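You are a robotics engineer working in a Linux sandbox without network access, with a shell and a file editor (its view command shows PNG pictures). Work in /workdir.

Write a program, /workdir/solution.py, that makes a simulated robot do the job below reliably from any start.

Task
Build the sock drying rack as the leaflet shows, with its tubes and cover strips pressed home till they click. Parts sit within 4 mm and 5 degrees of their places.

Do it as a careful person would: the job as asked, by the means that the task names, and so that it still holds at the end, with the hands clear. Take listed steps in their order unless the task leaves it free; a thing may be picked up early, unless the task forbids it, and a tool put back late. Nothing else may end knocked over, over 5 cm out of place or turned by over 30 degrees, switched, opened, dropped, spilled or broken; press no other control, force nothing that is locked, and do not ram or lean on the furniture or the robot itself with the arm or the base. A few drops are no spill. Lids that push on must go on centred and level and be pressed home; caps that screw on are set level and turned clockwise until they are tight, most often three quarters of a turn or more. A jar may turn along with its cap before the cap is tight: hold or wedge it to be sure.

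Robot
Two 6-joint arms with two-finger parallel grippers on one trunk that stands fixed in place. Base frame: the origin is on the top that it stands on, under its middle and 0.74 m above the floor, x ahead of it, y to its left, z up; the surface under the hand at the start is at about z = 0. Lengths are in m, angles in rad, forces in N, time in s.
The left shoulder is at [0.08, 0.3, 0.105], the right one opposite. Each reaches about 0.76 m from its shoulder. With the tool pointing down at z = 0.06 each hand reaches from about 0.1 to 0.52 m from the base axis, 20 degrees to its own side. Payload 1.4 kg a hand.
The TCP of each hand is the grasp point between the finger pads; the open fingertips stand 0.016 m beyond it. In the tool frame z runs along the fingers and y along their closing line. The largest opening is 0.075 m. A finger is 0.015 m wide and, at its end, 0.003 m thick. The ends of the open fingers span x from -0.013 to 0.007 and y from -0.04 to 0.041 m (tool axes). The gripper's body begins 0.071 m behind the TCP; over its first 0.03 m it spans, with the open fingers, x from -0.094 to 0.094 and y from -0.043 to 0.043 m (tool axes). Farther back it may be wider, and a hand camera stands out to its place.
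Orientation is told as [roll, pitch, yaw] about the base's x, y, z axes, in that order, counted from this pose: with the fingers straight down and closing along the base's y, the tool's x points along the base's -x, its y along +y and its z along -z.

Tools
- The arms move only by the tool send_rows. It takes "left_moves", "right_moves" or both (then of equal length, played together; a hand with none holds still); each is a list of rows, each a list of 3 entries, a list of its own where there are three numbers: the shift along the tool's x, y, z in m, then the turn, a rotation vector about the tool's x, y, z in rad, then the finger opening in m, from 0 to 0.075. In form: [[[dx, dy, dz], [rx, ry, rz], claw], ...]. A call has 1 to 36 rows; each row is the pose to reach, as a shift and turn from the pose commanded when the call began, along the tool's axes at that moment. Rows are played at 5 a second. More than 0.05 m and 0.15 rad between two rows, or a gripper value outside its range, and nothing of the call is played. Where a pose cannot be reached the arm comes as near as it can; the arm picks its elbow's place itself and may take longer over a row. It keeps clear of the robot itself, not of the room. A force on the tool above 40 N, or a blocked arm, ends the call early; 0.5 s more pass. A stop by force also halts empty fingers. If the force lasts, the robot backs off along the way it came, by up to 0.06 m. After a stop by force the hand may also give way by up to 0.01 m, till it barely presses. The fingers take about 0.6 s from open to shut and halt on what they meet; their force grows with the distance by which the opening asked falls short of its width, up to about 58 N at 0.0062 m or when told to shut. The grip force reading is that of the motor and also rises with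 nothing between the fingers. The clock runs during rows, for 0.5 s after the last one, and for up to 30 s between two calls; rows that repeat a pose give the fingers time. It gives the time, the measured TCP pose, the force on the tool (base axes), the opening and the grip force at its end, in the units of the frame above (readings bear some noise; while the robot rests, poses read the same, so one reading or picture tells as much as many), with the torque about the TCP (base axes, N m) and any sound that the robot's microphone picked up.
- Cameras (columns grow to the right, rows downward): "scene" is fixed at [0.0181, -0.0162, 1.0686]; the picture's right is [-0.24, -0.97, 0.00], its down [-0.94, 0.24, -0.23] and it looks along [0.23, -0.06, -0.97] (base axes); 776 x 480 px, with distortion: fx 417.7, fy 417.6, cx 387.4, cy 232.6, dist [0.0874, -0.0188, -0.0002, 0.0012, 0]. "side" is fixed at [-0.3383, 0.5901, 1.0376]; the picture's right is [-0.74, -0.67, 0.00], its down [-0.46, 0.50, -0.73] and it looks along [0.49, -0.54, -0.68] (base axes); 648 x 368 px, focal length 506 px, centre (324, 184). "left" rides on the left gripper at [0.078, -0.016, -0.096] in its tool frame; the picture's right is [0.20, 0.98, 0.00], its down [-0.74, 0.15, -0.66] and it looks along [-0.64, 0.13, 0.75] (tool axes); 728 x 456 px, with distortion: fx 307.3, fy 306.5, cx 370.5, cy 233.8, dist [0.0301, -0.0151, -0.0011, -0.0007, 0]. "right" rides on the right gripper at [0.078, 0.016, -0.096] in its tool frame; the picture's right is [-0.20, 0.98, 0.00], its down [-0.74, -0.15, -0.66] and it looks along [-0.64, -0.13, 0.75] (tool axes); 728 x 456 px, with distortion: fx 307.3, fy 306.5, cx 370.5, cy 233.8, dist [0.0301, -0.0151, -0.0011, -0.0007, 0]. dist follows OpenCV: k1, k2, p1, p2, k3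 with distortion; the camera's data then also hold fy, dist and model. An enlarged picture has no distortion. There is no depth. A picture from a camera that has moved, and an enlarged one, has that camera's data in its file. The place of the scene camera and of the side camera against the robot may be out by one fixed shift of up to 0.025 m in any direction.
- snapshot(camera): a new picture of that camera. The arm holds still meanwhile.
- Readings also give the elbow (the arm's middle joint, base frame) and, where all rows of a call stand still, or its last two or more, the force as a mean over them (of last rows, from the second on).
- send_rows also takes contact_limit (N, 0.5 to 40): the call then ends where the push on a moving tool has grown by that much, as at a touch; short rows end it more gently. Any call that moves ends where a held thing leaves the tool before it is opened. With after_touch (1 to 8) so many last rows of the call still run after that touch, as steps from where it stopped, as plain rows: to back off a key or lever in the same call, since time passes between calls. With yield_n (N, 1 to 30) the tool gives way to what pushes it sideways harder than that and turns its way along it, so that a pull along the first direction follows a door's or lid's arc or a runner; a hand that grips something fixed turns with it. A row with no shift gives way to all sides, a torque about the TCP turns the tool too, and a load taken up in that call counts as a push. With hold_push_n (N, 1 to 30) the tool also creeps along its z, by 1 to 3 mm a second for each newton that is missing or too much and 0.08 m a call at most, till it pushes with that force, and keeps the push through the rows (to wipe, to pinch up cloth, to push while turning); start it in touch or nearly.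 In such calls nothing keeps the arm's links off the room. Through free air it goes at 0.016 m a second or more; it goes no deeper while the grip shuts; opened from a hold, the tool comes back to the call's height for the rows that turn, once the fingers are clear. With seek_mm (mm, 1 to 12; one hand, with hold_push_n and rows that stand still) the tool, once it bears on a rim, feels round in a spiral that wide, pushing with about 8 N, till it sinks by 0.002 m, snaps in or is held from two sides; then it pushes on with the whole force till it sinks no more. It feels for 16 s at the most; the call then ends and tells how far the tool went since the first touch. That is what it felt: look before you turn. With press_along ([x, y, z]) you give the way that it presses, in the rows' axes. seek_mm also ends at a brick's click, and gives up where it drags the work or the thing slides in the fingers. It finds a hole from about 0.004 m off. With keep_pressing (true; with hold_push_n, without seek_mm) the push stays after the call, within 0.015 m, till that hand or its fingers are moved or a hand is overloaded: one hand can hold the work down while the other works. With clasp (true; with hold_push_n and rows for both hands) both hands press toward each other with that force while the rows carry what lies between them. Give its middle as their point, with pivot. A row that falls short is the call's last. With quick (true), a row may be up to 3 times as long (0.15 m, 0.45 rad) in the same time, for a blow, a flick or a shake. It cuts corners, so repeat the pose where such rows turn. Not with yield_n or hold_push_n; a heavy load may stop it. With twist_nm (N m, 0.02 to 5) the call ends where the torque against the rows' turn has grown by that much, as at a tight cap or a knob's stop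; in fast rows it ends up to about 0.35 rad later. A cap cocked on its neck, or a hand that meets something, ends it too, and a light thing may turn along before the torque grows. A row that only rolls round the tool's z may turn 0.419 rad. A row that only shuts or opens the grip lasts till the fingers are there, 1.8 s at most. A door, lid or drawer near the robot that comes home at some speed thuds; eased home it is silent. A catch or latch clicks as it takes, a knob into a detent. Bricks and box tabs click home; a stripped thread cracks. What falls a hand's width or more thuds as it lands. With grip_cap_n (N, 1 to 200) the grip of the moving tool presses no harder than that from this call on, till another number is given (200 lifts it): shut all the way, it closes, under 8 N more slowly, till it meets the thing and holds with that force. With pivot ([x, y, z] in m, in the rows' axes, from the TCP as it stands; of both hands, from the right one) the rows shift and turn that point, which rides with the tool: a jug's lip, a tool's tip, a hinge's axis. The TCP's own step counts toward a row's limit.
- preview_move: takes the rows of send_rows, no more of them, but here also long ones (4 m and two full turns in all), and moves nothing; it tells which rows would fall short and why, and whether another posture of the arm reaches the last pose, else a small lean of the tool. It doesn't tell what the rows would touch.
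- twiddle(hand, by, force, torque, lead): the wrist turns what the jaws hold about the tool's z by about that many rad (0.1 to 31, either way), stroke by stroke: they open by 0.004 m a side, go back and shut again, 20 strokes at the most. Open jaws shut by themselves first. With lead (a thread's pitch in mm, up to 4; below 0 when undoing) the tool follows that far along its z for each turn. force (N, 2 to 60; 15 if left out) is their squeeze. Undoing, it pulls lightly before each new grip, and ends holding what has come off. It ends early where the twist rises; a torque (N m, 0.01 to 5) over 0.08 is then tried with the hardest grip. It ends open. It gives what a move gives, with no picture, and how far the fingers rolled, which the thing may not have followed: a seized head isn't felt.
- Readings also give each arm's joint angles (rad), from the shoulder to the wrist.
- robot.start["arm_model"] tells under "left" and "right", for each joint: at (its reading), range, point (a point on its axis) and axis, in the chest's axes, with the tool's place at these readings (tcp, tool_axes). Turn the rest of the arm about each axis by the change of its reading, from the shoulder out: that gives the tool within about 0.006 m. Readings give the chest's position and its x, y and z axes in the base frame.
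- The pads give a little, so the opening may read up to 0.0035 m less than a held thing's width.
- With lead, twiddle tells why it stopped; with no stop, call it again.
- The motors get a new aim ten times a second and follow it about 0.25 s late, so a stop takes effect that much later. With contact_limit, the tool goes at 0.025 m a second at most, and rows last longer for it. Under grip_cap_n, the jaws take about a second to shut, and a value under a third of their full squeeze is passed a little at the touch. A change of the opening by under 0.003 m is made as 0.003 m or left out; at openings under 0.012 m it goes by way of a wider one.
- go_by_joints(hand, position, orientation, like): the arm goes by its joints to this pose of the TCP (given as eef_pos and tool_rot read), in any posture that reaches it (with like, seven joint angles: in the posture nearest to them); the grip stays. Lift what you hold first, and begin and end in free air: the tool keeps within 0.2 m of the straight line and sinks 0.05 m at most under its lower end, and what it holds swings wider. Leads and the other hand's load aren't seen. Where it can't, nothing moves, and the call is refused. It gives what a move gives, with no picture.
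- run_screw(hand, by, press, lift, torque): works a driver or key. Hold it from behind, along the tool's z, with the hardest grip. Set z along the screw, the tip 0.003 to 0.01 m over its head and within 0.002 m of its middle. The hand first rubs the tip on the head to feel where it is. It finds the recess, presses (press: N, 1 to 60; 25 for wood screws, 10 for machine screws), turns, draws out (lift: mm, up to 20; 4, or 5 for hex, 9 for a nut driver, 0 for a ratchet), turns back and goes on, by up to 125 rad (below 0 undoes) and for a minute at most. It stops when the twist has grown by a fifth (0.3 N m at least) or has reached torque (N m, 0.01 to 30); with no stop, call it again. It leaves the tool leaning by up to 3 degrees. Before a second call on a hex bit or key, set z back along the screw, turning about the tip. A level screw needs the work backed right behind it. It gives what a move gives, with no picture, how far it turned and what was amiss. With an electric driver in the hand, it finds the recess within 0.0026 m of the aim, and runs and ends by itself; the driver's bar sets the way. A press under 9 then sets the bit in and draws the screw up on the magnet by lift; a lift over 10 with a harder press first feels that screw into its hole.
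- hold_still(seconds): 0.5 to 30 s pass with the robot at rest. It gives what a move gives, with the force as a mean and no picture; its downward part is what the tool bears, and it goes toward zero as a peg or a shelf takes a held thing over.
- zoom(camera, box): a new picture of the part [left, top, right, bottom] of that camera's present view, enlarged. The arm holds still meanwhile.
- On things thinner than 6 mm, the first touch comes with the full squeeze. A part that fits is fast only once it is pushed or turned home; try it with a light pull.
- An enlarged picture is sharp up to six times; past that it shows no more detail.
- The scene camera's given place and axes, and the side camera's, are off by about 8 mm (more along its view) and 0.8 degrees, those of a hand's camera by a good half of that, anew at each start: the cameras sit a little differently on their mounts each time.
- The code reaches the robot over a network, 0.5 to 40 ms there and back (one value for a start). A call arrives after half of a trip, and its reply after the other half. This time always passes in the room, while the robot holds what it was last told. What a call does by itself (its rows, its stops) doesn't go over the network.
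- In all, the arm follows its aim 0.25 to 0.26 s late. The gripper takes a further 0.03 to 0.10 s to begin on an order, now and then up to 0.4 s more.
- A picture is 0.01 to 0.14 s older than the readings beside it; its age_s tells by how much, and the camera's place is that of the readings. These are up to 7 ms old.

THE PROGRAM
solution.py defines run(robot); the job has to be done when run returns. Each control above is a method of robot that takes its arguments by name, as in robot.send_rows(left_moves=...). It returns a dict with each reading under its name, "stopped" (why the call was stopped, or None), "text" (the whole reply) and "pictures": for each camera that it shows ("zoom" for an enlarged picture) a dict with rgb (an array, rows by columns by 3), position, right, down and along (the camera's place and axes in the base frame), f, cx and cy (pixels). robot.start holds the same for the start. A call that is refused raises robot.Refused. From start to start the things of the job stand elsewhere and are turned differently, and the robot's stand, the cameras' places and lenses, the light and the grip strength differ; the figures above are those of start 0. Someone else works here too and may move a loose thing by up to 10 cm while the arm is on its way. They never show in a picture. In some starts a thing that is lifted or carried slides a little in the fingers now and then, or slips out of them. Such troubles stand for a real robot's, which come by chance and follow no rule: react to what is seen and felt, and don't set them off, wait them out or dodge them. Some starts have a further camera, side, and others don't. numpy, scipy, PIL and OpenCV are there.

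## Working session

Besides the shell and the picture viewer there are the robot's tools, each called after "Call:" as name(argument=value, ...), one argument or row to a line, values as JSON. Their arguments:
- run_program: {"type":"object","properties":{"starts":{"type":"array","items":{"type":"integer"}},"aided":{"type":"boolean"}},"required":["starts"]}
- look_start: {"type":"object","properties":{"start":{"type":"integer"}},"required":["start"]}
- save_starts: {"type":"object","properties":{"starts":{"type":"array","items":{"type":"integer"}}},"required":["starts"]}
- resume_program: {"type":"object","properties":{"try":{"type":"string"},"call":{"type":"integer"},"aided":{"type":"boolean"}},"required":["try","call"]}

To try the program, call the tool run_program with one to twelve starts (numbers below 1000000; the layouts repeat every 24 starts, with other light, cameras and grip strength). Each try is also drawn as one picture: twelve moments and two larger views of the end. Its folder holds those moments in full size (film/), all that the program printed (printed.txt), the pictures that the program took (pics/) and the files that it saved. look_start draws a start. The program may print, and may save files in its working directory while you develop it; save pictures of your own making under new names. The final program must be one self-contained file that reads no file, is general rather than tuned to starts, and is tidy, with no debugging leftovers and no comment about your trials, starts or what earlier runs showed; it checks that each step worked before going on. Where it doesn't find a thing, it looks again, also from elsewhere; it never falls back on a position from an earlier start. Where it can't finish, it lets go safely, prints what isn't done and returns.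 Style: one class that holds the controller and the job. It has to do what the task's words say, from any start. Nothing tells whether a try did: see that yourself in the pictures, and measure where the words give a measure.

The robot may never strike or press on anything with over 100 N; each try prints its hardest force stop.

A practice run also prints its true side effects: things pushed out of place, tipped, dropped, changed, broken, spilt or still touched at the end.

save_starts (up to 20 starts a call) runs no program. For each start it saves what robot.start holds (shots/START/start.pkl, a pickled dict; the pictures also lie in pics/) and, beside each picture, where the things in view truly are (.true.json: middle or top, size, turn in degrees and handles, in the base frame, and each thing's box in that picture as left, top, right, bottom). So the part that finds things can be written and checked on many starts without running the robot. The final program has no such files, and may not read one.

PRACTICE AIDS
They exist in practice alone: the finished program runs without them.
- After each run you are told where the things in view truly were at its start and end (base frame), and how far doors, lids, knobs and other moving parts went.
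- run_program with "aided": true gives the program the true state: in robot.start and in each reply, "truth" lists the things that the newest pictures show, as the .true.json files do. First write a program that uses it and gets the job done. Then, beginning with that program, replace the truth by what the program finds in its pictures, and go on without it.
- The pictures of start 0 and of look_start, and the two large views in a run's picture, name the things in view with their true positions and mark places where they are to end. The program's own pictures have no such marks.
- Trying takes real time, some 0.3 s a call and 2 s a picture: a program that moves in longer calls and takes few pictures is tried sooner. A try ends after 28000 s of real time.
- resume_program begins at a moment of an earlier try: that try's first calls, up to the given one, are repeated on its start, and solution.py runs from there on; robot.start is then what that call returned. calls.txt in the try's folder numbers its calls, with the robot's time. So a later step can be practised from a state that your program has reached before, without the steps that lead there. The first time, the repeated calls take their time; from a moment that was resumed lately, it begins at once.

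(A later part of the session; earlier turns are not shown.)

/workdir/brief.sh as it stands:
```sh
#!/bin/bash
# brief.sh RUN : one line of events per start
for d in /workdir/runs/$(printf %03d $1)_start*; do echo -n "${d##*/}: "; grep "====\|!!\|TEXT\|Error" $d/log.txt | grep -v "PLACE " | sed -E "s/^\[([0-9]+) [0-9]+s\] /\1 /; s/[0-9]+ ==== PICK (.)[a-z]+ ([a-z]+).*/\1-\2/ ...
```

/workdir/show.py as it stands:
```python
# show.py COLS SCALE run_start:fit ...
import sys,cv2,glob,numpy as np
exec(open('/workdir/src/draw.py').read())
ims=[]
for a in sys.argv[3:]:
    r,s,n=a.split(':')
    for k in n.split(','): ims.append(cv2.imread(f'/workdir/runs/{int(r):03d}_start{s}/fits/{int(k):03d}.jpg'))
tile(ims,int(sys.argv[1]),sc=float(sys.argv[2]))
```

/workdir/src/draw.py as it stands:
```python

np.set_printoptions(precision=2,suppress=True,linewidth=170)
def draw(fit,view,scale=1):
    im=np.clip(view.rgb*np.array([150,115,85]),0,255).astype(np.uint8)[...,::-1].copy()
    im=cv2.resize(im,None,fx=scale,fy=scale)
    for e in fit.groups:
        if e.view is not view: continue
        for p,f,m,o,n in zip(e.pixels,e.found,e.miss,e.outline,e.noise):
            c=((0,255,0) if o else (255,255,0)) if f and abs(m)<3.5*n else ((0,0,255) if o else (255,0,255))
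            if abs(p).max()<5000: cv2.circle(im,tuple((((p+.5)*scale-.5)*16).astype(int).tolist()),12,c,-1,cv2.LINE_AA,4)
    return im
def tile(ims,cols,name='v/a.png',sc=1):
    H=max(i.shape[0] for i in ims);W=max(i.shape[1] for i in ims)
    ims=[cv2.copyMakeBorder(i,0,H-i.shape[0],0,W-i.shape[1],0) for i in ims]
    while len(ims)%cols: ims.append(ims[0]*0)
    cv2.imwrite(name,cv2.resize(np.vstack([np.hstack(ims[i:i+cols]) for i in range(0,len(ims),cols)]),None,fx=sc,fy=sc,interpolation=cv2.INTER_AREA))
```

Call:
run_program(
  starts=[1,2,3,4,5,6,10,11,13,14],
  aided=true,
)

```text
start 1: the program ran to its end; ended at 784 s after 421 calls; force stops 0; side effects: socks strip0 is still touched; picture: runs/014_start1/film.png
truly, at the start (base frame, m): rack base middle [0.359, 0.235, 0.017], turned -174.0 degrees; notched rail middle [0.314, -0.102, 0.024], turned 0.0 degrees; notched rail middle [0.368, -0.07, 0.024], turned -5.0 degrees; drying rod middle [0.143, 0.588, 0.023], turned -101.0 degrees; drying rod middle [0.176, 0.581, 0.023], turned -101.0 degrees; drying rod middle [0.21, 0.575, 0.023], turned -101.0 degrees; drying rod middle [0.243, 0.568, 0.023], turned -101.0 degrees; drying rod middle [0.277, 0.562, 0.023], turned -101.0 degrees; drying rod middle [0.31, 0.556, 0.023], turned -101.0 degrees; upright tube middle [0.49, 0.038, 0.085], turned -95.0 degrees; upright tube middle [0.485, -0.022, 0.085], turned -95.0 degrees; upright tube middle [0.48, -0.082, 0.085], turned -95.0 degrees; upright tube middle [0.474, -0.142, 0.085], turned -95.0 degrees; cover strip middle [0.137, -0.057, 0.005], turned 29.0 degrees; cover strip middle [0.254, -0.008, 0.005], turned 9.0 degrees; leaflet middle [0.66, 0.201, 0.133], turned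 -94.0 degrees
truly, at the end (base frame, m): rack base middle [0.359, 0.235, 0.017], turned -174.0 degrees; notched rail middle [0.247, 0.223, 0.174], turned 6.0 degrees; notched rail middle [0.47, 0.246, 0.174], turned 6.0 degrees; drying rod middle [0.36, 0.218, 0.183], turned -174.0 degrees; drying rod middle [0.367, 0.15, 0.183], turned -174.0 degrees; drying rod middle [0.366, 0.185, 0.183], turned -174.0 degrees; drying rod middle [0.348, 0.32, 0.183], turned -174.0 degrees; drying rod middle [0.352, 0.286, 0.183], turned -174.0 degrees; drying rod middle [0.357, 0.252, 0.183], turned -174.0 degrees; upright tube middle [0.478, 0.171, 0.086], turned -39.0 degrees; upright tube middle [0.239, 0.298, 0.086], turned -136.0 degrees; upright tube middle [0.462, 0.322, 0.086], turned -90.0 degrees; upright tube middle [0.255, 0.147, 0.086], turned -60.0 degrees; cover strip middle [0.244, 0.217, 0.202], turned 6.0 degrees; cover strip middle [0.254, -0.008, 0.005], turned 9.0 degrees; tube holder middle [0.483, -0.052, 0.016], turned -95.0 degrees
  r = _umath_linalg.det(a, signature=signature)
rm/_rotation.pyx", line 1159, in scipy.spatial.transform._rotation.Rotation.from_matrix
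    u, s, vh = gufunc(a, signature=signature)
               ~~~~~~^^^^^^^^^^^^^^^^^^^^^^^^
    raise LinAlgError("SVD did not converge")
numpy.linalg.LinAlgError: SVD did not converge

real 726 cpu 47 {'send_rows': (255, 561), 'snapshotscene': (14, 10), 'zoomscene': (81, 49), 'snapshotleft': (51, 35), 'snapshotright': (20, 14)}

start 2: the program ran to its end; ended at 967 s after 492 calls; force stops 0; side effects: none; picture: runs/014_start2/film.png
truly, at the start (base frame, m): rack base middle [0.266, 0.066, 0.017], turned -2.0 degrees; notched rail middle [0.35, -0.37, 0.024], turned -177.0 degrees; notched rail middle [0.408, -0.254, 0.024], turned 1.0 degrees; drying rod middle [0.284, 0.321, 0.023], turned -57.0 degrees; drying rod middle [0.313, 0.34, 0.023], turned -57.0 degrees; drying rod middle [0.341, 0.358, 0.023], turned -57.0 degrees; drying rod middle [0.37, 0.377, 0.023], turned -57.0 degrees; drying rod middle [0.398, 0.396, 0.023], turned -57.0 degrees; drying rod middle [0.426, 0.414, 0.023], turned -57.0 degrees; upright tube middle [0.479, -0.212, 0.085], turned -85.0 degrees; upright tube middle [0.484, -0.272, 0.085], turned -85.0 degrees; upright tube middle [0.489, -0.332, 0.085], turned -85.0 degrees; upright tube middle [0.495, -0.392, 0.085], turned -85.0 degrees; cover strip middle [0.08, -0.153, 0.005], turned 49.0 degrees; cover strip middle [0.244, -0.257, 0.005], turned -26.0 degrees; tube holder middle [0.487, -0.302, 0.016], turned -85.0 degrees
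truly, at the end (base frame, m): rack base middle [0.266, 0.065, 0.017], turned -2.0 degrees; notched rail middle [0.154, 0.069, 0.174], turned -2.0 degrees; notched rail middle [0.378, 0.062, 0.174], turned -2.0 degrees; drying rod middle [0.268, 0.117, 0.183], turned -2.0 degrees; drying rod middle [0.263, -0.02, 0.183], turned -2.0 degrees; drying rod middle [0.264, 0.015, 0.183], turned -2.0 degrees; drying rod middle [0.265, 0.048, 0.183], turned 178.0 degrees; drying rod middle [0.266, 0.083, 0.183], turned 178.0 degrees; drying rod middle [0.268, 0.151, 0.183], turned 178.0 degrees; upright tube middle [0.152, -0.007, 0.086], turned 48.0 degrees; upright tube middle [0.38, 0.138, 0.086], turned 42.0 degrees; upright tube middle [0.157, 0.145, 0.086], turned 45.0 degrees; upright tube middle [0.376, -0.014, 0.086], turned -114.0 degrees; cover strip middle [0.08, -0.153, 0.005], turned 49.0 degrees; cover strip middle [0.244, -0.257, 0.005], turned -26.0 degrees; tube holder middle [0.487, -0.302, 0.016], turned -85.0 degrees
out of reach, approached as far as the arm can: row 3 (row 3: the arm would meet the robot's body; short by 0.005 m and 0.0 rad)
out of reach, approached as far as the arm can: row 3 (row 3: the arm would meet the robot's body; short by 0.009 m and 0.0 rad)
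out of reach, approached as far as the arm can: row 26 (row 26: the arm would meet the robot's body; short by 0.006 m and 0.017 rad)
out of reach, approached as far as the arm can: row 2 (row 2: the arm would meet the robot's body; short by 0.011 m and 0.0 rad)
ion.py", line 1438, in recover
    self.rise(arm)
    ~~~~~~~~~^^^^^
  File "solution.py", line 1139, in rise
    self.glide(arm, shifted(max(0.3 - where(arm.tool)[2, 3], 0) * UP) @ where(arm.tool), 0.015)
    ~~~~~~~~~~^^^^^^^^^^^^^^^^^^^^^^^^^^^^^^^^^^^^^^^^^^^^^^^^^^^^^^^^^^^^^^^^^^^^^^^^^^^^^^^^^
  File "solution.py", line 1538, in g
    r=f(self,*a,**k)
  File "solution.py", line 1104, in glide
    reply = self.play(arm, list(path + lead) + [path[-1] + lead[-1]])
  File "solution.py", line 1061, in play
    raise RuntimeError("a pose is out of reach")
RuntimeError: a pose is out of reach

real 859 cpu 58 {'send_rows': (300, 661), 'snapshotscene': (26, 18), 'zoomscene': (93, 59), 'snapshotleft': (30, 20), 'snapshotright': (40, 29), 'go_by_joints': (3, 1)}

start 3: the program ran to its end; ended at 897 s after 484 calls; force stops 0; side effects: socks strip1 is still touched; picture: runs/014_start3/film.png
truly, at the start (base frame, m): rack base middle [0.25, -0.168, 0.017], turned -78.0 degrees; notched rail middle [0.349, -0.5, 0.024], turned 4.0 degrees; notched rail middle [0.4, -0.47, 0.024], turned 0.0 degrees; drying rod middle [0.255, 0.163, 0.023], turned -81.0 degrees; drying rod middle [0.289, 0.168, 0.023], turned -81.0 degrees; drying rod middle [0.322, 0.174, 0.023], turned -81.0 degrees; drying rod middle [0.356, 0.179, 0.023], turned -81.0 degrees; drying rod middle [0.389, 0.185, 0.023], turned -81.0 degrees; drying rod middle [0.423, 0.19, 0.023], turned -81.0 degrees; upright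 tube middle [0.487, -0.368, 0.085], turned -95.0 degrees; upright tube middle [0.484, -0.427, 0.085], turned -93.0 degrees; upright tube middle [0.482, -0.487, 0.085], turned -93.0 degrees; upright tube middle [0.479, -0.547, 0.085], turned -93.0 degrees; cover strip middle [0.145, -0.523, 0.005], turned -56.0 degrees; cover strip middle [0.291, -0.45, 0.005], turned 4.0 degrees; rod rest middle [0.34, 0.177, 0.013], turned -81.0 degrees
truly, at the end (base frame, m): rack base middle [0.251, -0.168, 0.017], turned -78.0 degrees; notched rail middle [0.274, -0.278, 0.174], turned 102.0 degrees; notched rail middle [0.228, -0.058, 0.174], turned 102.0 degrees; drying rod middle [0.335, -0.151, 0.183], turned -78.0 degrees; drying rod middle [0.268, -0.165, 0.183], turned -78.0 degrees; drying rod middle [0.3, -0.158, 0.183], turned -78.0 degrees; drying rod middle [0.168, -0.187, 0.183], turned -78.0 degrees; drying rod middle [0.235, -0.171, 0.183], turned -78.0 degrees; drying rod middle [0.201, -0.178, 0.183], turned -78.0 degrees; upright tube middle [0.2, -0.293, 0.086], turned 37.0 degrees; upright tube middle [0.349, -0.262, 0.086], turned -35.0 degrees; upright tube middle [0.154, -0.074, 0.086], turned -83.0 degrees; upright tube middle [0.303, -0.043, 0.086], turned -106.0 degrees; cover strip middle [0.145, -0.523, 0.005], turned -56.0 degrees; cover strip middle [0.274, -0.28, 0.29], turned 101.0 degrees; tube holder middle [0.484, -0.457, 0.016], turned -93.0 degrees
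the rail is no longer where it was
the strip does not go in
real 837 cpu 57 {'send_rows': (289, 653), 'snapshotscene': (16, 11), 'zoomscene': (96, 54), 'snapshotleft': (28, 19), 'snapshotright': (55, 36)}

start 4: the program ran to its end; ended at 1080 s after 552 calls; force stops 0; side effects: none; picture: runs/014_start4/film.png
truly, at the start (base frame, m): rack base middle [0.364, 0.123, 0.017], turned 105.0 degrees; notched rail middle [0.344, -0.215, 0.024], turned 1.0 degrees; notched rail middle [0.398, -0.179, 0.024], turned -3.0 degrees; drying rod middle [0.154, 0.486, 0.023], turned -102.0 degrees; drying rod middle [0.187, 0.48, 0.023], turned -102.0 degrees; drying rod middle [0.221, 0.473, 0.023], turned -102.0 degrees; drying rod middle [0.254, 0.466, 0.023], turned -102.0 degrees; drying rod middle [0.287, 0.459, 0.023], turned -102.0 degrees; drying rod middle [0.321, 0.452, 0.023], turned -102.0 degrees; upright tube middle [0.479, -0.121, 0.085], turned -85.0 degrees; upright tube middle [0.484, -0.181, 0.085], turned -85.0 degrees; upright tube middle [0.489, -0.241, 0.085], turned -85.0 degrees; upright tube middle [0.494, -0.301, 0.085], turned -85.0 degrees; cover strip middle [0.078, -0.041, 0.005], turned -179.0 degrees; cover strip middle [0.239, -0.246, 0.005], turned 168.0 degrees; rod rest middle [0.238, 0.469, 0.013], turned -102.0 degrees
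truly, at the end (base frame, m): rack base middle [0.363, 0.122, 0.017], turned 104.0 degrees; notched rail middle [0.335, 0.231, 0.174], turned 104.0 degrees; notched rail middle [0.391, 0.013, 0.174], turned -76.0 degrees; drying rod middle [0.281, 0.101, 0.183], turned 104.0 degrees; drying rod middle [0.347, 0.116, 0.183], turned 104.0 degrees; drying rod middle [0.313, 0.112, 0.183], turned 104.0 degrees; drying rod middle [0.379, 0.128, 0.183], turned 104.0 degrees; drying rod middle [0.413, 0.135, 0.183], turned 104.0 degrees; drying rod middle [0.446, 0.144, 0.183], turned 104.0 degrees; upright tube middle [0.409, 0.25, 0.086], turned 21.0 degrees; upright tube middle [0.464, 0.033, 0.086], turned -100.0 degrees; upright tube middle [0.262, 0.212, 0.086], turned 30.0 degrees; upright tube middle [0.317, -0.005, 0.086], turned 8.0 degrees; cover strip middle [0.078, -0.041, 0.005], turned -179.0 degrees; cover strip middle [0.335, 0.231, 0.194], turned -75.0 degrees
out of reach, approached as far as the arm can: row 4 (row 4: the arm would meet the robot's body; short by 0.004 m and 0.0 rad)
out of reach, approached as far as the arm can: row 1 (row 1: the arm would meet the robot's body; short by 0.003 m and 0.017 rad)
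out of reach, approached as far as the arm can: row 5 (row 5: the arm would meet the robot's body; short by 0.007 m and 0.0 rad)
out of reach, approached as far as the arm can: row 5 (row 5: the arm would meet the robot's body; short by 0.008 m and 0.0 rad)
real 969 cpu 59 {'send_rows': (334, 756), 'snapshotscene': (19, 13), 'zoomscene': (105, 62), 'snapshotleft': (51, 34), 'snapshotright': (40, 30), 'go_by_joints': (3, 1)}

start 5: the program ran to its end; ended at 318 s after 147 calls; force stops 0; side effects: none; picture: runs/014_start5/film.png
truly, at the start (base frame, m): rack base middle [0.28, -0.192, 0.017], turned -102.0 degrees; notched rail middle [0.446, -0.163, 0.024], turned 0.0 degrees; notched rail middle [0.355, -0.505, 0.024], turned -180.0 degrees; drying rod middle [0.213, 0.182, 0.023], turned -110.0 degrees; drying rod middle [0.245, 0.171, 0.023], turned -110.0 degrees; drying rod middle [0.277, 0.16, 0.023], turned -110.0 degrees; drying rod middle [0.31, 0.148, 0.023], turned -110.0 degrees; drying rod middle [0.342, 0.137, 0.023], turned -110.0 degrees; drying rod middle [0.374, 0.126, 0.023], turned -110.0 degrees; upright tube middle [0.488, -0.384, 0.085], turned -95.0 degrees; upright tube middle [0.483, -0.444, 0.085], turned -95.0 degrees; upright tube middle [0.478, -0.504, 0.085], turned -95.0 degrees; upright tube middle [0.473, -0.563, 0.085], turned -95.0 degrees; cover strip middle [0.133, -0.495, 0.005], turned -167.0 degrees; cover strip middle [0.254, -0.474, 0.005], turned -4.0 degrees; rod rest middle [0.294, 0.154, 0.013], turned -110.0 degrees
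truly, at the end (base frame, m): rack base middle [0.28, -0.192, 0.017], turned -102.0 degrees; notched rail middle [0.446, -0.163, 0.024], turned 0.0 degrees; notched rail middle [0.355, -0.505, 0.024], turned -180.0 degrees; drying rod middle [0.213, 0.182, 0.023], turned -110.0 degrees; drying rod middle [0.245, 0.171, 0.023], turned -110.0 degrees; drying rod middle [0.277, 0.16, 0.023], turned -110.0 degrees; drying rod middle [0.31, 0.148, 0.023], turned -110.0 degrees; drying rod middle [0.342, 0.137, 0.023], turned -110.0 degrees; drying rod middle [0.374, 0.126, 0.023], turned -110.0 degrees; upright tube middle [0.488, -0.384, 0.085], turned -95.0 degrees; upright tube middle [0.483, -0.444, 0.085], turned -95.0 degrees; upright tube middle [0.478, -0.504, 0.085], turned -95.0 degrees; upright tube middle [0.368, -0.087, 0.104], turned -10.0 degrees; cover strip middle [0.133, -0.495, 0.005], turned -167.0 degrees; cover strip middle [0.254, -0.474, 0.005], turned -4.0 degrees; leaflet middle [0.66, -0.183, 0.133], turned -86.0 degrees
the tube does not click
the tube does not click
the rack is no longer where it was
the rack is no longer where it was
real 249 cpu 17 {'send_rows': (97, 188), 'snapshotscene': (6, 4), 'zoomscene': (21, 14), 'snapshotleft': (5, 4), 'snapshotright': (18, 13)}

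start 6: the program ran to its end; ended at 888 s after 462 calls; force stops 0; side effects: none; picture: runs/014_start6/film.png
truly, at the start (base frame, m): rack base middle [0.343, -0.128, 0.017], turned -84.0 degrees; notched rail middle [0.307, -0.474, 0.024], turned 154.0 degrees; notched rail middle [0.401, -0.427, 0.024], turned 2.0 degrees; drying rod middle [0.272, 0.22, 0.023], turned -87.0 degrees; drying rod middle [0.306, 0.222, 0.023], turned -87.0 degrees; drying rod middle [0.34, 0.223, 0.023], turned -87.0 degrees; drying rod middle [0.374, 0.225, 0.023], turned -87.0 degrees; drying rod middle [0.408, 0.227, 0.023], turned -87.0 degrees; drying rod middle [0.442, 0.229, 0.023], turned -87.0 degrees; upright tube middle [0.484, -0.369, 0.085], turned -94.0 degrees; upright tube middle [0.479, -0.429, 0.085], turned -94.0 degrees; upright tube middle [0.474, -0.489, 0.085], turned -94.0 degrees; upright tube middle [0.47, -0.548, 0.085], turned -94.0 degrees; cover strip middle [0.21, -0.42, 0.005], turned 0.0 degrees; cover strip middle [0.141, -0.274, 0.005], turned 176.0 degrees; rod rest middle [0.358, 0.224, 0.013], turned -87.0 degrees
truly, at the end (base frame, m): rack base middle [0.343, -0.128, 0.017], turned -84.0 degrees; notched rail middle [0.331, -0.017, 0.174], turned -84.0 degrees; notched rail middle [0.356, -0.239, 0.174], turned 96.0 degrees; drying rod middle [0.428, -0.119, 0.183], turned -83.0 degrees; drying rod middle [0.292, -0.133, 0.183], turned -83.0 degrees; drying rod middle [0.259, -0.136, 0.183], turned -84.0 degrees; drying rod middle [0.394, -0.122, 0.183], turned 96.0 degrees; drying rod middle [0.327, -0.129, 0.183], turned -84.0 degrees; drying rod middle [0.36, -0.126, 0.183], turned 96.0 degrees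; upright tube middle [0.28, -0.248, 0.086], turned 1.0 degrees; upright tube middle [0.431, -0.231, 0.086], turned -147.0 degrees; upright tube middle [0.255, -0.026, 0.086], turned -101.0 degrees; upright tube middle [0.406, -0.009, 0.086], turned 0.0 degrees; cover strip middle [0.356, -0.239, 0.194], turned 97.0 degrees; cover strip middle [0.141, -0.274, 0.005], turned 176.0 degrees
out of reach, approached as far as the arm can: row 7 (row 7: the arm would meet the robot's body; short by 0.033 m and 0.122 rad)

    self.glide(arm, shifted(max(0.3 - where(arm.tool)[2, 3], 0) * UP) @ where(arm.tool), 0.015)
    ~~~~~~~~~~^^^^^^^^^^^^^^^^^^^^^^^^^^^^^^^^^^^^^^^^^^^^^^^^^^^^^^^^^^^^^^^^^^^^^^^^^^^^^^^^^
  File "solution.py", line 1538, in g
    r=f(self,*a,**k)
  File "solution.py", line 1104, in glide
    reply = self.play(arm, list(path + lead) + [path[-1] + lead[-1]])
  File "solution.py", line 1073, in play
    raise RuntimeError(reply["stopped"] or short[0])
RuntimeError: out of reach, approached as far as the arm can: row 12 (row 12: the arm would meet the other arm; short by 0.012 m and 0.0 rad)

real 848 cpu 56 {'send_rows': (283, 667), 'snapshotscene': (16, 11), 'zoomscene': (87, 52), 'snapshotleft': (31, 21), 'snapshotright': (45, 31)}

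start 10: the program ran to its end; ended at 562 s after 311 calls; force stops 0; side effects: none; picture: runs/014_start10/film.png
truly, at the start (base frame, m): rack base middle [0.243, -0.343, 0.017], turned -91.0 degrees; notched rail middle [0.055, -0.646, 0.024], turned -8.0 degrees; notched rail middle [0.276, -0.751, 0.024], turned -177.0 degrees; drying rod middle [0.221, 0.005, 0.023], turned -95.0 degrees; drying rod middle [0.254, 0.002, 0.023], turned -95.0 degrees; drying rod middle [0.288, -0.001, 0.023], turned -95.0 degrees; drying rod middle [0.322, -0.004, 0.023], turned -95.0 degrees; drying rod middle [0.356, -0.007, 0.023], turned -95.0 degrees; drying rod middle [0.39, -0.01, 0.023], turned -95.0 degrees; upright tube middle [0.408, -0.585, 0.085], turned -67.0 degrees; upright tube middle [0.431, -0.64, 0.085], turned -67.0 degrees; upright tube middle [0.455, -0.695, 0.085], turned -67.0 degrees; upright tube middle [0.478, -0.751, 0.085], turned -67.0 degrees; cover strip middle [0.123, -0.619, 0.005], turned -7.0 degrees; cover strip middle [0.223, -0.615, 0.005], turned 5.0 degrees; small hanger middle [0.397, 0.375, 0.005], turned -90.0 degrees
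truly, at the end (base frame, m): rack base middle [0.243, -0.343, 0.017], turned -91.0 degrees; notched rail middle [0.055, -0.646, 0.024], turned -8.0 degrees; notched rail middle [0.276, -0.751, 0.024], turned -177.0 degrees; drying rod middle [0.221, 0.005, 0.023], turned -95.0 degrees; drying rod middle [0.254, 0.002, 0.023], turned -95.0 degrees; drying rod middle [0.288, -0.001, 0.023], turned -95.0 degrees; drying rod middle [0.322, -0.004, 0.023], turned -95.0 degrees; drying rod middle [0.356, -0.007, 0.023], turned -95.0 degrees; drying rod middle [0.39, -0.01, 0.023], turned -95.0 degrees; upright tube middle [0.103, -0.154, 0.008], turned -167.0 degrees; upright tube middle [0.166, -0.454, 0.086], turned -119.0 degrees; upright tube middle [0.321, -0.232, 0.086], turned 30.0 degrees; upright tube middle [0.318, -0.456, 0.086], turned 5.0 degrees; cover strip middle [0.123, -0.619, 0.005], turned -7.0 degrees; cover strip middle [0.223, -0.615, 0.005], turned 5.0 degrees; rod rest middle [0.306, -0.003, 0.013], turned -95.0 degrees
the tube does not click
se
    self.glide(arm, shifted(max(0.3 - where(arm.tool)[2, 3], 0) * UP) @ where(arm.tool), 0.015)
    ~~~~~~~~~~^^^^^^^^^^^^^^^^^^^^^^^^^^^^^^^^^^^^^^^^^^^^^^^^^^^^^^^^^^^^^^^^^^^^^^^^^^^^^^^^^
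  File "solution.py", line 1538, in g
    r=f(self,*a,**k)
  File "solution.py", line 1104, in glide
    reply = self.play(arm, list(path + lead) + [path[-1] + lead[-1]])
  File "solution.py", line 1073, in play
    raise RuntimeError(reply["stopped"] or short[0])
RuntimeError: out of reach, approached as far as the arm can: row 2 (row 2: the arm would meet the other arm; short by 0.005 m and 0.0 rad)

real 510 cpu 37 {'send_rows': (176, 363), 'snapshotscene': (23, 17), 'zoomscene': (66, 46), 'snapshotleft': (6, 5), 'snapshotright': (39, 28), 'go_by_joints': (1, 0)}

start 11: the program ran to its end; ended at 300 s after 158 calls; force stops 0; side effects: socks tube1 is still touched; picture: runs/014_start11/film.png
truly, at the start (base frame, m): rack base middle [0.278, -0.225, 0.017], turned 177.0 degrees; notched rail middle [0.405, -0.771, 0.024], turned 115.0 degrees; notched rail middle [0.303, -0.578, 0.024], turned -4.0 degrees; drying rod middle [0.209, 0.059, 0.023], turned -79.0 degrees; drying rod middle [0.243, 0.065, 0.023], turned -79.0 degrees; drying rod middle [0.276, 0.072, 0.023], turned -79.0 degrees; drying rod middle [0.309, 0.078, 0.023], turned -79.0 degrees; drying rod middle [0.343, 0.085, 0.023], turned -79.0 degrees; drying rod middle [0.376, 0.092, 0.023], turned -79.0 degrees; upright tube middle [0.476, -0.481, 0.085], turned -98.0 degrees; upright tube middle [0.468, -0.54, 0.085], turned -98.0 degrees; upright tube middle [0.46, -0.6, 0.085], turned -98.0 degrees; upright tube middle [0.453, -0.659, 0.085], turned -98.0 degrees; cover strip middle [0.204, -0.575, 0.005], turned 2.0 degrees; cover strip middle [0.099, -0.535, 0.005], turned -146.0 degrees; small hanger middle [0.447, 0.425, 0.005], turned -90.0 degrees
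truly, at the end (base frame, m): rack base middle [0.278, -0.224, 0.017], turned 177.0 degrees; notched rail middle [0.405, -0.771, 0.024], turned 115.0 degrees; notched rail middle [0.303, -0.578, 0.024], turned -4.0 degrees; drying rod middle [0.209, 0.059, 0.023], turned -79.0 degrees; drying rod middle [0.243, 0.065, 0.023], turned -79.0 degrees; drying rod middle [0.276, 0.072, 0.023], turned -79.0 degrees; drying rod middle [0.309, 0.078, 0.023], turned -79.0 degrees; drying rod middle [0.343, 0.085, 0.023], turned -79.0 degrees; drying rod middle [0.376, 0.092, 0.023], turned -79.0 degrees; upright tube middle [0.476, -0.481, 0.085], turned -97.0 degrees; upright tube middle [0.191, -0.139, 0.265], turned -96.0 degrees; upright tube middle [0.386, -0.306, 0.086], turned -26.0 degrees; upright tube middle [0.394, -0.154, 0.086], turned -75.0 degrees; cover strip middle [0.204, -0.575, 0.005], turned 2.0 degrees; cover strip middle [0.099, -0.535, 0.005], turned -146.0 degrees; rod rest middle [0.293, 0.075, 0.013], turned -79.0 degrees
stopped in row 4 (right hand): the arm was blocked; the commanded pose is now the measured one
real 291 cpu 22 {'send_rows': (90, 208), 'snapshotscene': (6, 5), 'zoomscene': (33, 22), 'snapshotleft': (5, 4), 'snapshotright': (24, 18)}

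start 13: the program ran to its end; ended at 230 s after 117 calls; force stops 0; side effects: socks tube3 is still touched; picture: runs/014_start13/film.png
truly, at the start (base frame, m): rack base middle [0.309, 0.238, 0.017], turned 6.0 degrees; notched rail middle [0.326, -0.129, 0.024], turned 1.0 degrees; notched rail middle [0.112, -0.01, 0.024], turned -173.0 degrees; drying rod middle [0.257, 0.573, 0.023], turned -106.0 degrees; drying rod middle [0.29, 0.564, 0.023], turned -106.0 degrees; drying rod middle [0.323, 0.554, 0.023], turned -106.0 degrees; drying rod middle [0.356, 0.545, 0.023], turned -106.0 degrees; drying rod middle [0.388, 0.536, 0.023], turned -106.0 degrees; drying rod middle [0.421, 0.527, 0.023], turned -106.0 degrees; upright tube middle [0.467, 0.033, 0.085], turned -89.0 degrees; upright tube middle [0.468, -0.027, 0.085], turned -89.0 degrees; upright tube middle [0.469, -0.087, 0.085], turned -89.0 degrees; upright tube middle [0.471, -0.147, 0.085], turned -89.0 degrees; cover strip middle [0.193, -0.076, 0.005], turned -8.0 degrees; cover strip middle [0.626, -0.063, 0.005], turned -177.0 degrees; rod rest middle [0.34, 0.55, 0.013], turned -106.0 degrees
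truly, at the end (base frame, m): rack base middle [0.311, 0.237, 0.017], turned 7.0 degrees; notched rail middle [0.326, -0.129, 0.024], turned 1.0 degrees; notched rail middle [0.112, -0.01, 0.024], turned -173.0 degrees; drying rod middle [0.257, 0.573, 0.023], turned -106.0 degrees; drying rod middle [0.29, 0.564, 0.023], turned -106.0 degrees; drying rod middle [0.323, 0.554, 0.023], turned -106.0 degrees; drying rod middle [0.356, 0.545, 0.023], turned -106.0 degrees; drying rod middle [0.388, 0.536, 0.023], turned -106.0 degrees; drying rod middle [0.421, 0.527, 0.023], turned -106.0 degrees; upright tube middle [0.467, 0.033, 0.085], turned -89.0 degrees; upright tube middle [0.468, -0.027, 0.085], turned -89.0 degrees; upright tube middle [0.469, -0.087, 0.085], turned -89.0 degrees; upright tube middle [0.207, 0.152, 0.29], turned 21.0 degrees; cover strip middle [0.193, -0.076, 0.005], turned -8.0 degrees; cover strip middle [0.626, -0.063, 0.005], turned -177.0 degrees
the tube does not go in
real 230 cpu 17 {'send_rows': (63, 157), 'snapshotscene': (2, 2), 'zoomscene': (25, 17), 'snapshotleft': (5, 4), 'snapshotright': (22, 16)}

start 14: the program ran to its end; ended at 582 s after 262 calls; force stops 0; side effects: none; picture: runs/014_start14/film.png
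truly, at the start (base frame, m): rack base middle [0.291, -0.327, 0.017], turned 178.0 degrees; notched rail middle [0.07, -0.579, 0.024], turned 172.0 degrees; notched rail middle [0.344, -0.742, 0.024], turned 170.0 degrees; drying rod middle [0.235, -0.001, 0.023], turned -107.0 degrees; drying rod middle [0.268, -0.011, 0.023], turned -107.0 degrees; drying rod middle [0.3, -0.021, 0.023], turned -107.0 degrees; drying rod middle [0.333, -0.031, 0.023], turned -107.0 degrees; drying rod middle [0.365, -0.041, 0.023], turned -107.0 degrees; drying rod middle [0.398, -0.051, 0.023], turned -107.0 degrees; upright tube middle [0.481, -0.543, 0.085], turned -102.0 degrees; upright tube middle [0.468, -0.602, 0.085], turned -102.0 degrees; upright tube middle [0.455, -0.66, 0.085], turned -102.0 degrees; upright tube middle [0.442, -0.719, 0.085], turned -102.0 degrees; cover strip middle [0.187, -0.67, 0.005], turned -13.0 degrees; cover strip middle [0.26, -0.622, 0.005], turned 4.0 degrees; small hanger middle [0.447, 0.325, 0.005], turned -90.0 degrees
truly, at the end (base frame, m): rack base middle [0.29, -0.327, 0.017], turned 178.0 degrees; notched rail middle [0.07, -0.579, 0.024], turned 172.0 degrees; notched rail middle [0.344, -0.742, 0.024], turned 170.0 degrees; drying rod middle [0.235, -0.001, 0.023], turned -107.0 degrees; drying rod middle [0.268, -0.011, 0.023], turned -107.0 degrees; drying rod middle [0.3, -0.021, 0.023], turned -107.0 degrees; drying rod middle [0.333, -0.031, 0.023], turned -107.0 degrees; drying rod middle [0.365, -0.041, 0.023], turned -107.0 degrees; drying rod middle [0.398, -0.051, 0.023], turned -107.0 degrees; upright tube middle [0.217, -0.245, 0.024], turned -20.0 degrees; upright tube middle [0.175, -0.398, 0.086],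 turned 178.0 degrees; upright tube middle [0.405, -0.255, 0.086], turned -134.0 degrees; upright tube middle [0.399, -0.407, 0.086], turned -2.0 degrees; cover strip middle [0.187, -0.67, 0.005], turned -13.0 degrees; cover strip middle [0.26, -0.622, 0.005], turned 4.0 degrees; rod rest middle [0.317, -0.026, 0.013], turned -107.0 degrees
the tube does not click
the tube does not click
the tube does not click
the tube does not click
real 454 cpu 23 {'send_rows': (177, 357), 'snapshotscene': (9, 7), 'zoomscene': (38, 24), 'snapshotleft': (10, 8), 'snapshotright': (28, 20)}
```

```bash
cd /workdir
sed -i 's/| grep -v "PLACE "/| grep -v "PLACE \\|TEXT.*reach\\|TEXT.*stopped\\|raise "/; s/cut -c1-170/sed -E "s,TROUBLE RuntimeError: ,,; s,out of reach. approached.*would,would," | cut -c1-50/' brief.sh; ./brief.sh 14
```

```text
014_start1: l-tube * ok r-tube * ok l-tube * ok l-tube * ok r-rail ok l-rail ok l-rod ok l-rod ok l-rod ok l-rod ok l-rod ok l-rod ok r-strip numpy.linalg.LinAlgError: SVD did not converge 
014_start10: r-tube * ok r-tube * ok r-tube * ok r-tube ok P 309 !! the tube does not click RuntimeError: the tube does not click RuntimeError: would meet the other arm; short by 0 
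014_start11: r-tube * ok r-tube * ok r-tube 156 !! stopped in row 4 (right hand): the arm was  
014_start13: r-tube 115 !! the tube does not go in 
014_start14: r-tube * ok r-tube * ok r-tube * ok r-tube ok P 203 !! the tube does not click P 222 !! the tube does not click P 241 !! the tube does not click P 260 !! the tube does not click 
014_start2: r-tube * ok r-tube * ok r-tube * ok r-tube * ok r-rail ok r-rail ok l-rod ok l-rod ok l-rod ok l-rod ok l-rod ok l-rod ok r-strip 454 !! would meet the robot's body; short by 0.005 r-strip 469 !! would meet the robot's body; short by 0.009 r-strip 478 !! would meet the robot's body; short by 0.006 r-strip 491 !! would meet the robot's body; short by 0.011 RuntimeError: would meet the robot's body; short b RuntimeError: a pose is out of reach 
014_start3: r-tube * ok r-tube * ok r-tube * ok r-tube * ok r-rail ok r-rail 216 !! the rail is no longer where it was 222 !! LOSE rail [ 422.4 -481.4 23.5] r-rail ok l-rod ok r-rod ok r-rod ok l-rod ok l-rod ok l-rod ok r-strip 482 !! the strip does not go in 
014_start4: r-tube * ok r-tube * ok l-tube * ok r-tube * ok r-rail ok l-rail ok l-rod ok l-rod ok l-rod ok l-rod ok l-rod ok l-rod ok l-strip ok P * r-strip 509 !! would meet the robot's body; short by 0.004 r-strip 524 !! would meet the robot's body; short by 0.003 r-strip 537 !! would meet the robot's body; short by 0.007 r-strip 550 !! would meet the robot's body; short by 0.008 
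014_start5: r-tube ok P 108 !! the tube does not click P 127 !! the tube does not click P 136 !! the rack is no longer where it was P 145 !! the rack is no longer where it was 
014_start6: r-tube * ok r-tube * ok r-tube * ok r-tube * ok r-rail ok r-rail ok l-rod ok l-rod ok l-rod ok l-rod ok l-rod ok r-rod ok r-strip ok P * l-strip 460 !! would meet the robot's body; short by 0.033 RuntimeError: would meet the robot's body; short b RuntimeError: would meet the other arm; short by 0 
```

```bash
cd /workdir && grep "errors" runs/014_start5/log.txt | cut -c1-40; sed -n '/==== PLACE tube/,/==== PLACED/p' runs/014_start5/log.txt | tr -s ' ' | cut -c1-170 | head -40
```

```text
[30 69s] errors left 5 [ -1.2   2.4  -5.
[43 106s] errors right 5 [ -0.7   7.3  -
[56 126s] ==== PLACE tube [112. -76. 6.]
[60 134s] fit 24 right: base 1.00/17 rail 1.00/43 rod 0.82/591 tube 0.95/66 | scene: base 0.99/138 holder 0.60/52 rail 1.00/86 rod 0.94/262 strip 0.62/117 tube 0.93/174
[60 134s] link [ 0.5 -1.7 -0.6 4. 1.8 -1.7] grip [ 1.3 -0.2 1.5 -12.9 -9.6 7.9]
[60 134s] tube true [ 386. -101. 153.] tilt 3 est-true [ -1.1 -13.7 -2.4]
[61 139s] settle [-0.1 -1.5 -5.2 -8.9 10.3 -2.6]
[63 139s] fit 25 right: base 0.98/65 rail 1.00/58 rod 0.74/552 tube 0.95/64 | scene: base 0.97/127 holder 0.53/49 rail 1.00/89 rod 0.93/238 strip 0.60/107 tube 0.97/120
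[63 139s] link [-0.3 0.7 0.5 -0.7 -0.1 -2.5] grip [ 0. -0.2 0.9 -1. 1. 0.2]
[63 139s] tube true [377. -97. 119.] tilt 3 est-true [ -0.8 -13.7 -3.2]
[63 139s] misplaced [-1.5 -1.5 29.8 -0.9 -0.9 29.8]
[64 144s] settle [-0. 1. -2. -1.7 5.4 2.1]
[66 144s] fit 26 right: base 1.00/52 rail 1.00/57 rod 0.75/559 tube 0.97/63 | scene: base 0.98/128 holder 0.71/49 rail 0.99/89 rod 0.93/238 strip 0.63/107 tube 0.90/124
[66 144s] link [ 0.2 -0. 0.2 0.7 -0.2 1.9] grip [-0.5 -0.1 0.5 0.9 8.1 -0.8]
[66 144s] tube true [378. -96. 123.] tilt 3 est-true [ -1.2 -12.4 -3.4]
[66 144s] misplaced [-0.4 0.8 33.7 -0.1 1.3 33.6]
[67 146s] glide [-4.2 0. 23.5 36.6 -4. -3.8] F [0.2, -1.4, 15.9] gap 0.0147
[68 148s] press 6 [-4.9 0.4 22.7 34.6 -5.6 -2.9] F [0.24, -1.2, 16.89]
[68 148s] misplaced [-4.4 3.5 22.7 -4.7 1.5 22.6]
[69 150s] glide [ -1.6 -0.7 3.2 3.8 -15.1 1. ] F [-4.6, -2.0, -3.3] gap 0.0147
[71 150s] fit 27 right: base 1.00/12 rail 1.00/38 rod 0.81/585 tube 0.97/64 | scene: base 0.98/133 holder 0.51/51 rail 0.99/84 rod 0.94/252 strip 0.63/113 tube 0.93/156
[71 150s] link [ 0.3 -0.5 -0.7 0.3 -1. 0.7] grip [ 1. -0. -0.1 4. 39.6 -2.8]
[71 150s] tube true [376. -99. 156.] tilt 5 est-true [ -0. -13.4 -3.6]
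[72 155s] settle [-1.2 -1. -1.3 -3.9 0.7 -0.6]
[74 155s] fit 28 right: base 1.00/44 rail 1.00/53 rod 0.77/564 tube 0.95/65 | scene: base 0.98/116 holder 0.51/49 rail 0.99/86 rod 0.94/236 strip 0.61/107 tube 0.93/118
[74 155s] link [-0.3 0.3 0.6 -0.8 1.8 -1.1] grip [-0.3 -0. -0.1 1.7 7.9 -1.2]
[74 155s] tube true [376. -97. 124.] tilt 4 est-true [ -0.7 -13.4 -3.3]
[74 155s] misplaced [-1.4 -1.5 34.7 -1.5 -0.7 34.7]
[75 159s] settle [-0.5 -1.1 0.2 -1.5 2.6 -0.3]
[77 159s] fit 29 right: base 1.00/40 rail 1.00/52 rod 0.77/567 tube 0.95/66 | scene: base 0.96/114 holder 0.59/49 rail 0.99/85 rod 0.92/238 strip 0.64/107 tube 0.94/124
[77 159s] link [-0.7 0.6 0.3 -0.5 0. -1. ] grip [-0.4 -0. 0.1 1.1 8.1 -0.8]
[77 159s] tube true [376. -97. 125.] tilt 3 est-true [ -0.2 -13. -2.4]
[77 159s] misplaced [-1.2 -0.8 36.6 -1.1 -0.3 36.6]
[78 164s] settle [-0.6 0. -1.2 0.4 1. 0.8]
[80 164s] fit 30 right: base 1.00/40 rail 0.98/53 rod 0.78/571 tube 0.98/65 | scene: base 0.97/115 holder 0.49/49 rail 1.00/84 rod 0.93/238 strip 0.62/107 tube 0.93/120
[80 164s] link [ 0.6 -0.5 -0.3 0.2 -0.8 0.5] grip [-0.2 -0. 0.1 0.5 4. -0.5]
[80 164s] tube true [377. -98. 123.] tilt 3 est-true [ -0.2 -12.4 -2.3]
[80 164s] misplaced [-0.1 -0.6 34.7 -0.1 -0.5 34.7]
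[81 166s] glide [-1.1 9.9 12.7 64. -3.9 10.2] F [0.5, -1.7, 8.3] gap 0.0147
[82 168s] press 6 [-0.6 8.8 12.1 60. -4.1 7.2] F [1.25, 0.8, 8.83]
[82 168s] misplaced [-0.3 14.2 12.1 -0.5 10.6 12. ]
[83 170s] press 14 [-1.7 8. 10.5 53. 1.1 7.6] F [-1.79, -0.52, 14.67]
```

```bash
cd /workdir && grep "PICK" runs/014_start5/log.txt runs/014_start13/log.txt | cut -c1-140; sed -n '/==== PICK/,/==== PLACE/p' runs/014_start5/log.txt | tr -s ' ' | cut -c1-170; python3 show.py 1 1 14:5:26
```

```text
runs/014_start5/log.txt:[45 106s] ==== PICK right tube [ 473.7 -575.5   85. ] grasp [ 0.  0. 85.] 33.0
runs/014_start13/log.txt:[48 115s] ==== PICK right tube [ 474.1 -143.4   85. ] grasp [ 0.  0. 85.] 33.0
[45 106s] ==== PICK right tube [ 473.7 -575.5 85. ] grasp [ 0. 0. 85.] 33.0
[48 117s] settle [-0.6 0.6 1.3 -0.7 2.6 0.5]
[50 117s] fit 23 right: holder 1.00/42 tube 0.98/328 | scene: holder 0.59/32 tube 0.97/185
[50 117s] link [-0.7 -0.7 0.5 1.1 -3.2 -1.6] tube [-0.1 -0.6 -0. 9.1 -1.5 0. ]
[50 117s] tube true [ 473. -563. 85.] tilt 0 est-true [ 2.1 -12.8 -0. ]
[54 122s] glide [ 4. -2.1 2.4 -8.5 -15.2 -0.3] F [-2.8, 1.8, -0.3] gap 0.046
[56 126s] glide [ 0.3 0.9 1.6 -1.7 -2. -0.1] F [-6.0, 5.3, -4.2] gap 0.0147
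[56 126s] ==== PLACE tube [112. -76. 6.]
```

View /workdir/v/a.png

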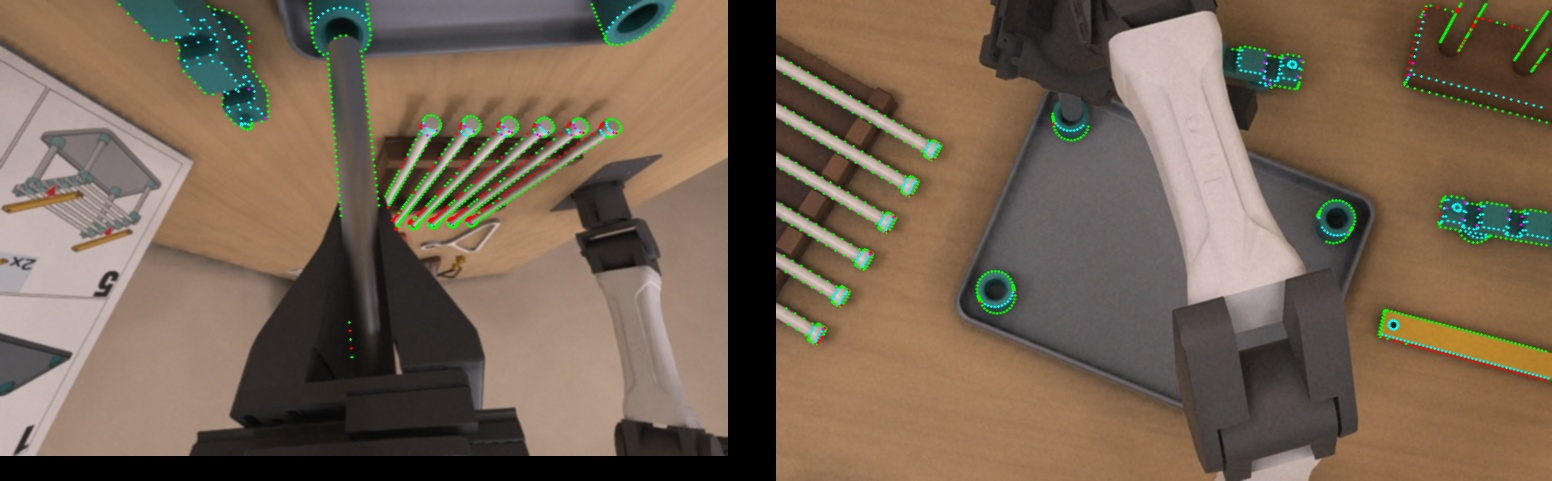

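```bash
cd /workdir && for s in 1 3; do grep "rail true" runs/014_start$s/log.txt | grep " 17[0-9]\.\]" | tail -2 | tr -s ' '; sed -n '/PICK right strip/,$p' runs/014_start$s/log.txt | grep "PICK\|strip true\|mispl\|press\|fit " | sed 's/\(fit [0-9]*\).*/\1/' | tr -s ' ' | cut -d' ' -f3- | cut -c1-100 | head -26 | tr '\n' ';'; echo; done; sed -n '/PLACE tube/,$p' runs/014_start13/log.txt | grep "tube true\|mispl\|press" | tr -s ' ' | cut -d' ' -f3- | head -12 | tr '\n' ';'
```

```text
[245 480s] rail true [247. 223. 174.] tilt 0 est-true [3.4 9.5 0.2]
[245 480s] rail true [470. 247. 174.] tilt 0 est-true [2.8 9.1 0. ]
==== PICK right strip [138.5 -47.5 5. ] grasp [-60. 0. 17.5] 38.0;fit 103;strip true [137. -57. 5.] tilt 0 est-true [ 1.4 9.5 -0. ];fit 104;strip true [250. 219. 256.] tilt 8 est-true [ 3.6 10.7 0.9];fit 105;strip true [246. 222. 209.] tilt 1 est-true [ 3.5 10.4 1.1];misplaced [-0.9 0.2 13.8 -0.9 0.2 15.9];fit 106;strip true [247. 220. 213.] tilt 0 est-true [ 3.7 10.5 0.5];misplaced [-0. -1.8 17.2 0.8 -1.7 19.2];fit 107;strip true [244. 217. 202.] tilt 1 est-true [ 4. 10.6 0.3];misplaced [-3. -4.7 6.9 -1.9 -4.6 7.2];
[252 463s] rail true [ 274. -278. 174.] tilt 0 est-true [ 23.9 -10.7 0.3]
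[252 463s] rail true [228. -59. 174.] tilt 0 est-true [25.4 -9.9 -0. ]
==== PICK right strip [ 313.1 -460.7 5. ] grasp [ 0. 0. 17.5] 23.0;fit 114;strip true [ 291. -450. 5.] tilt 0 est-true [ 22.1 -10.6 -0. ];fit 115;strip true [ 278. -284. 240.] tilt 1 est-true [ 27.1 -10. 0.3];fit 116;strip true [ 269. -277. 210.] tilt 0 est-true [27.4 -9. 0.2];misplaced [-1.9 2.2 15.2 -2. 2.8 14.6];fit 117;strip true [ 271. -279. 210.] tilt 0 est-true [26.9 -9.9 0.4];misplaced [-0.4 -0.3 15.4 -0.4 -0.3 15. ];press 6 [ -2.2 0.2 6.2 -0.3 -17.4 3.5] F [-0.46, -0.11, 10.56];misplaced [-1.8 -0.1 4.6 -1.9 0.5 8. ];fit 118;strip true [ 271. -279. 237.] tilt 1 est-true [ 27.7 -10.2 1.1];fit 119;strip true [ 271. -279. 210.] tilt 0 est-true [ 26.5 -10.2 0.8];misplaced [-0.8 -0.5 15.5 -0.7 -0.7 15.5];fit 120;strip true [ 272. -279. 212.] tilt 1 est-true [26.5 -9.9 0.5];misplaced [ 0.1 0.1 16.7 0.3 -0.6 17.8];press 6 [ -3.2 -0.3 6.3 -0.3 -18.5 -3.1] F [-1.39, -1.05, 10.02];misplaced [-2.9 -0. 4.5 -2.8 -0.7 8.1];fit 121;strip true [ 273. -279. 236.] tilt 2 est-true [26.3 -9.9 1.2];fit 122;
tube true [212. 149. 136.] tilt 3 est-true [ 2.7 3.4 18.1];tube true [206. 146. 114.] tilt 3 est-true [ 3.8 2.6 17.6];misplaced [ 1. -7.8 45.6 0.5 -6.6 45.6];tube true [205. 152. 113.] tilt 4 est-true [ 4.6 2.2 18. ];misplaced [ 1.1 -1.4 45. 0.3 -0.8 45. ];tube true [205. 153. 113.] tilt 5 est-true [ 3.7 2.1 19.1];misplaced [ 0.6 -0.5 46.1 -0.4 0.1 46.1];press 6 [-14.4 19.4 31.6 126.8 50.6 48.4] F [-2.15, -0.9, 15.88];misplaced [-18.9 30.5 31.8 -15.7 22.9 31.2];tube true [207. 149. 120.] tilt 25 est-true [ 2.1 7.6 18.1];tube true [209. 142. 82.] tilt 28 est-true [ 1.6 7.4 17.3];misplaced [ 1.9 -11.4 13.6 1.3 -6.9 13.4];
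```

```bash
cd /workdir && python3 show.py 1 1 14:3:120; grep "fit 120" -A1 runs/014_start3/log.txt | cut -c1-200; grep "base true" runs/014_start3/log.txt | head -1; grep "tube true" runs/014_start3/log.txt | grep " 86\.\]" | tail -4 | tr -s ' '
```

```text
[468 874s]   fit 120 right: base 0.93/30 holder 0.98/104 rail 0.97/37 rod 0.77/163 strip 0.93/107 tube 0.95/56 | scene: base 0.94/77 holder 0.70/54 rail 0.96/135 rod 0.98/353 tube 0.97/72
[468 874s]       link [ 0.1 -0.8 -0.1  2.5  0.1  4.7] grip [ 0.2 -0.  -0.   0.3 -0.6 -0.4]
[8 20s] locate base True base true [ 250. -168.   17.] tilt 0 est-true [ 23.6 -10.8   0. ]
[184 344s] tube true [303. -43. 86.] tilt 0 est-true [ 24.2 -10.7 0.1]
[184 344s] tube true [154. -74. 86.] tilt 0 est-true [ 24.3 -10.2 0.2]
[184 344s] tube true [ 349. -262. 86.] tilt 0 est-true [ 23.1 -11.1 -0. ]
[184 344s] tube true [ 200. -293. 86.] tilt 0 est-true [ 23.2 -10.6 0.1]
```

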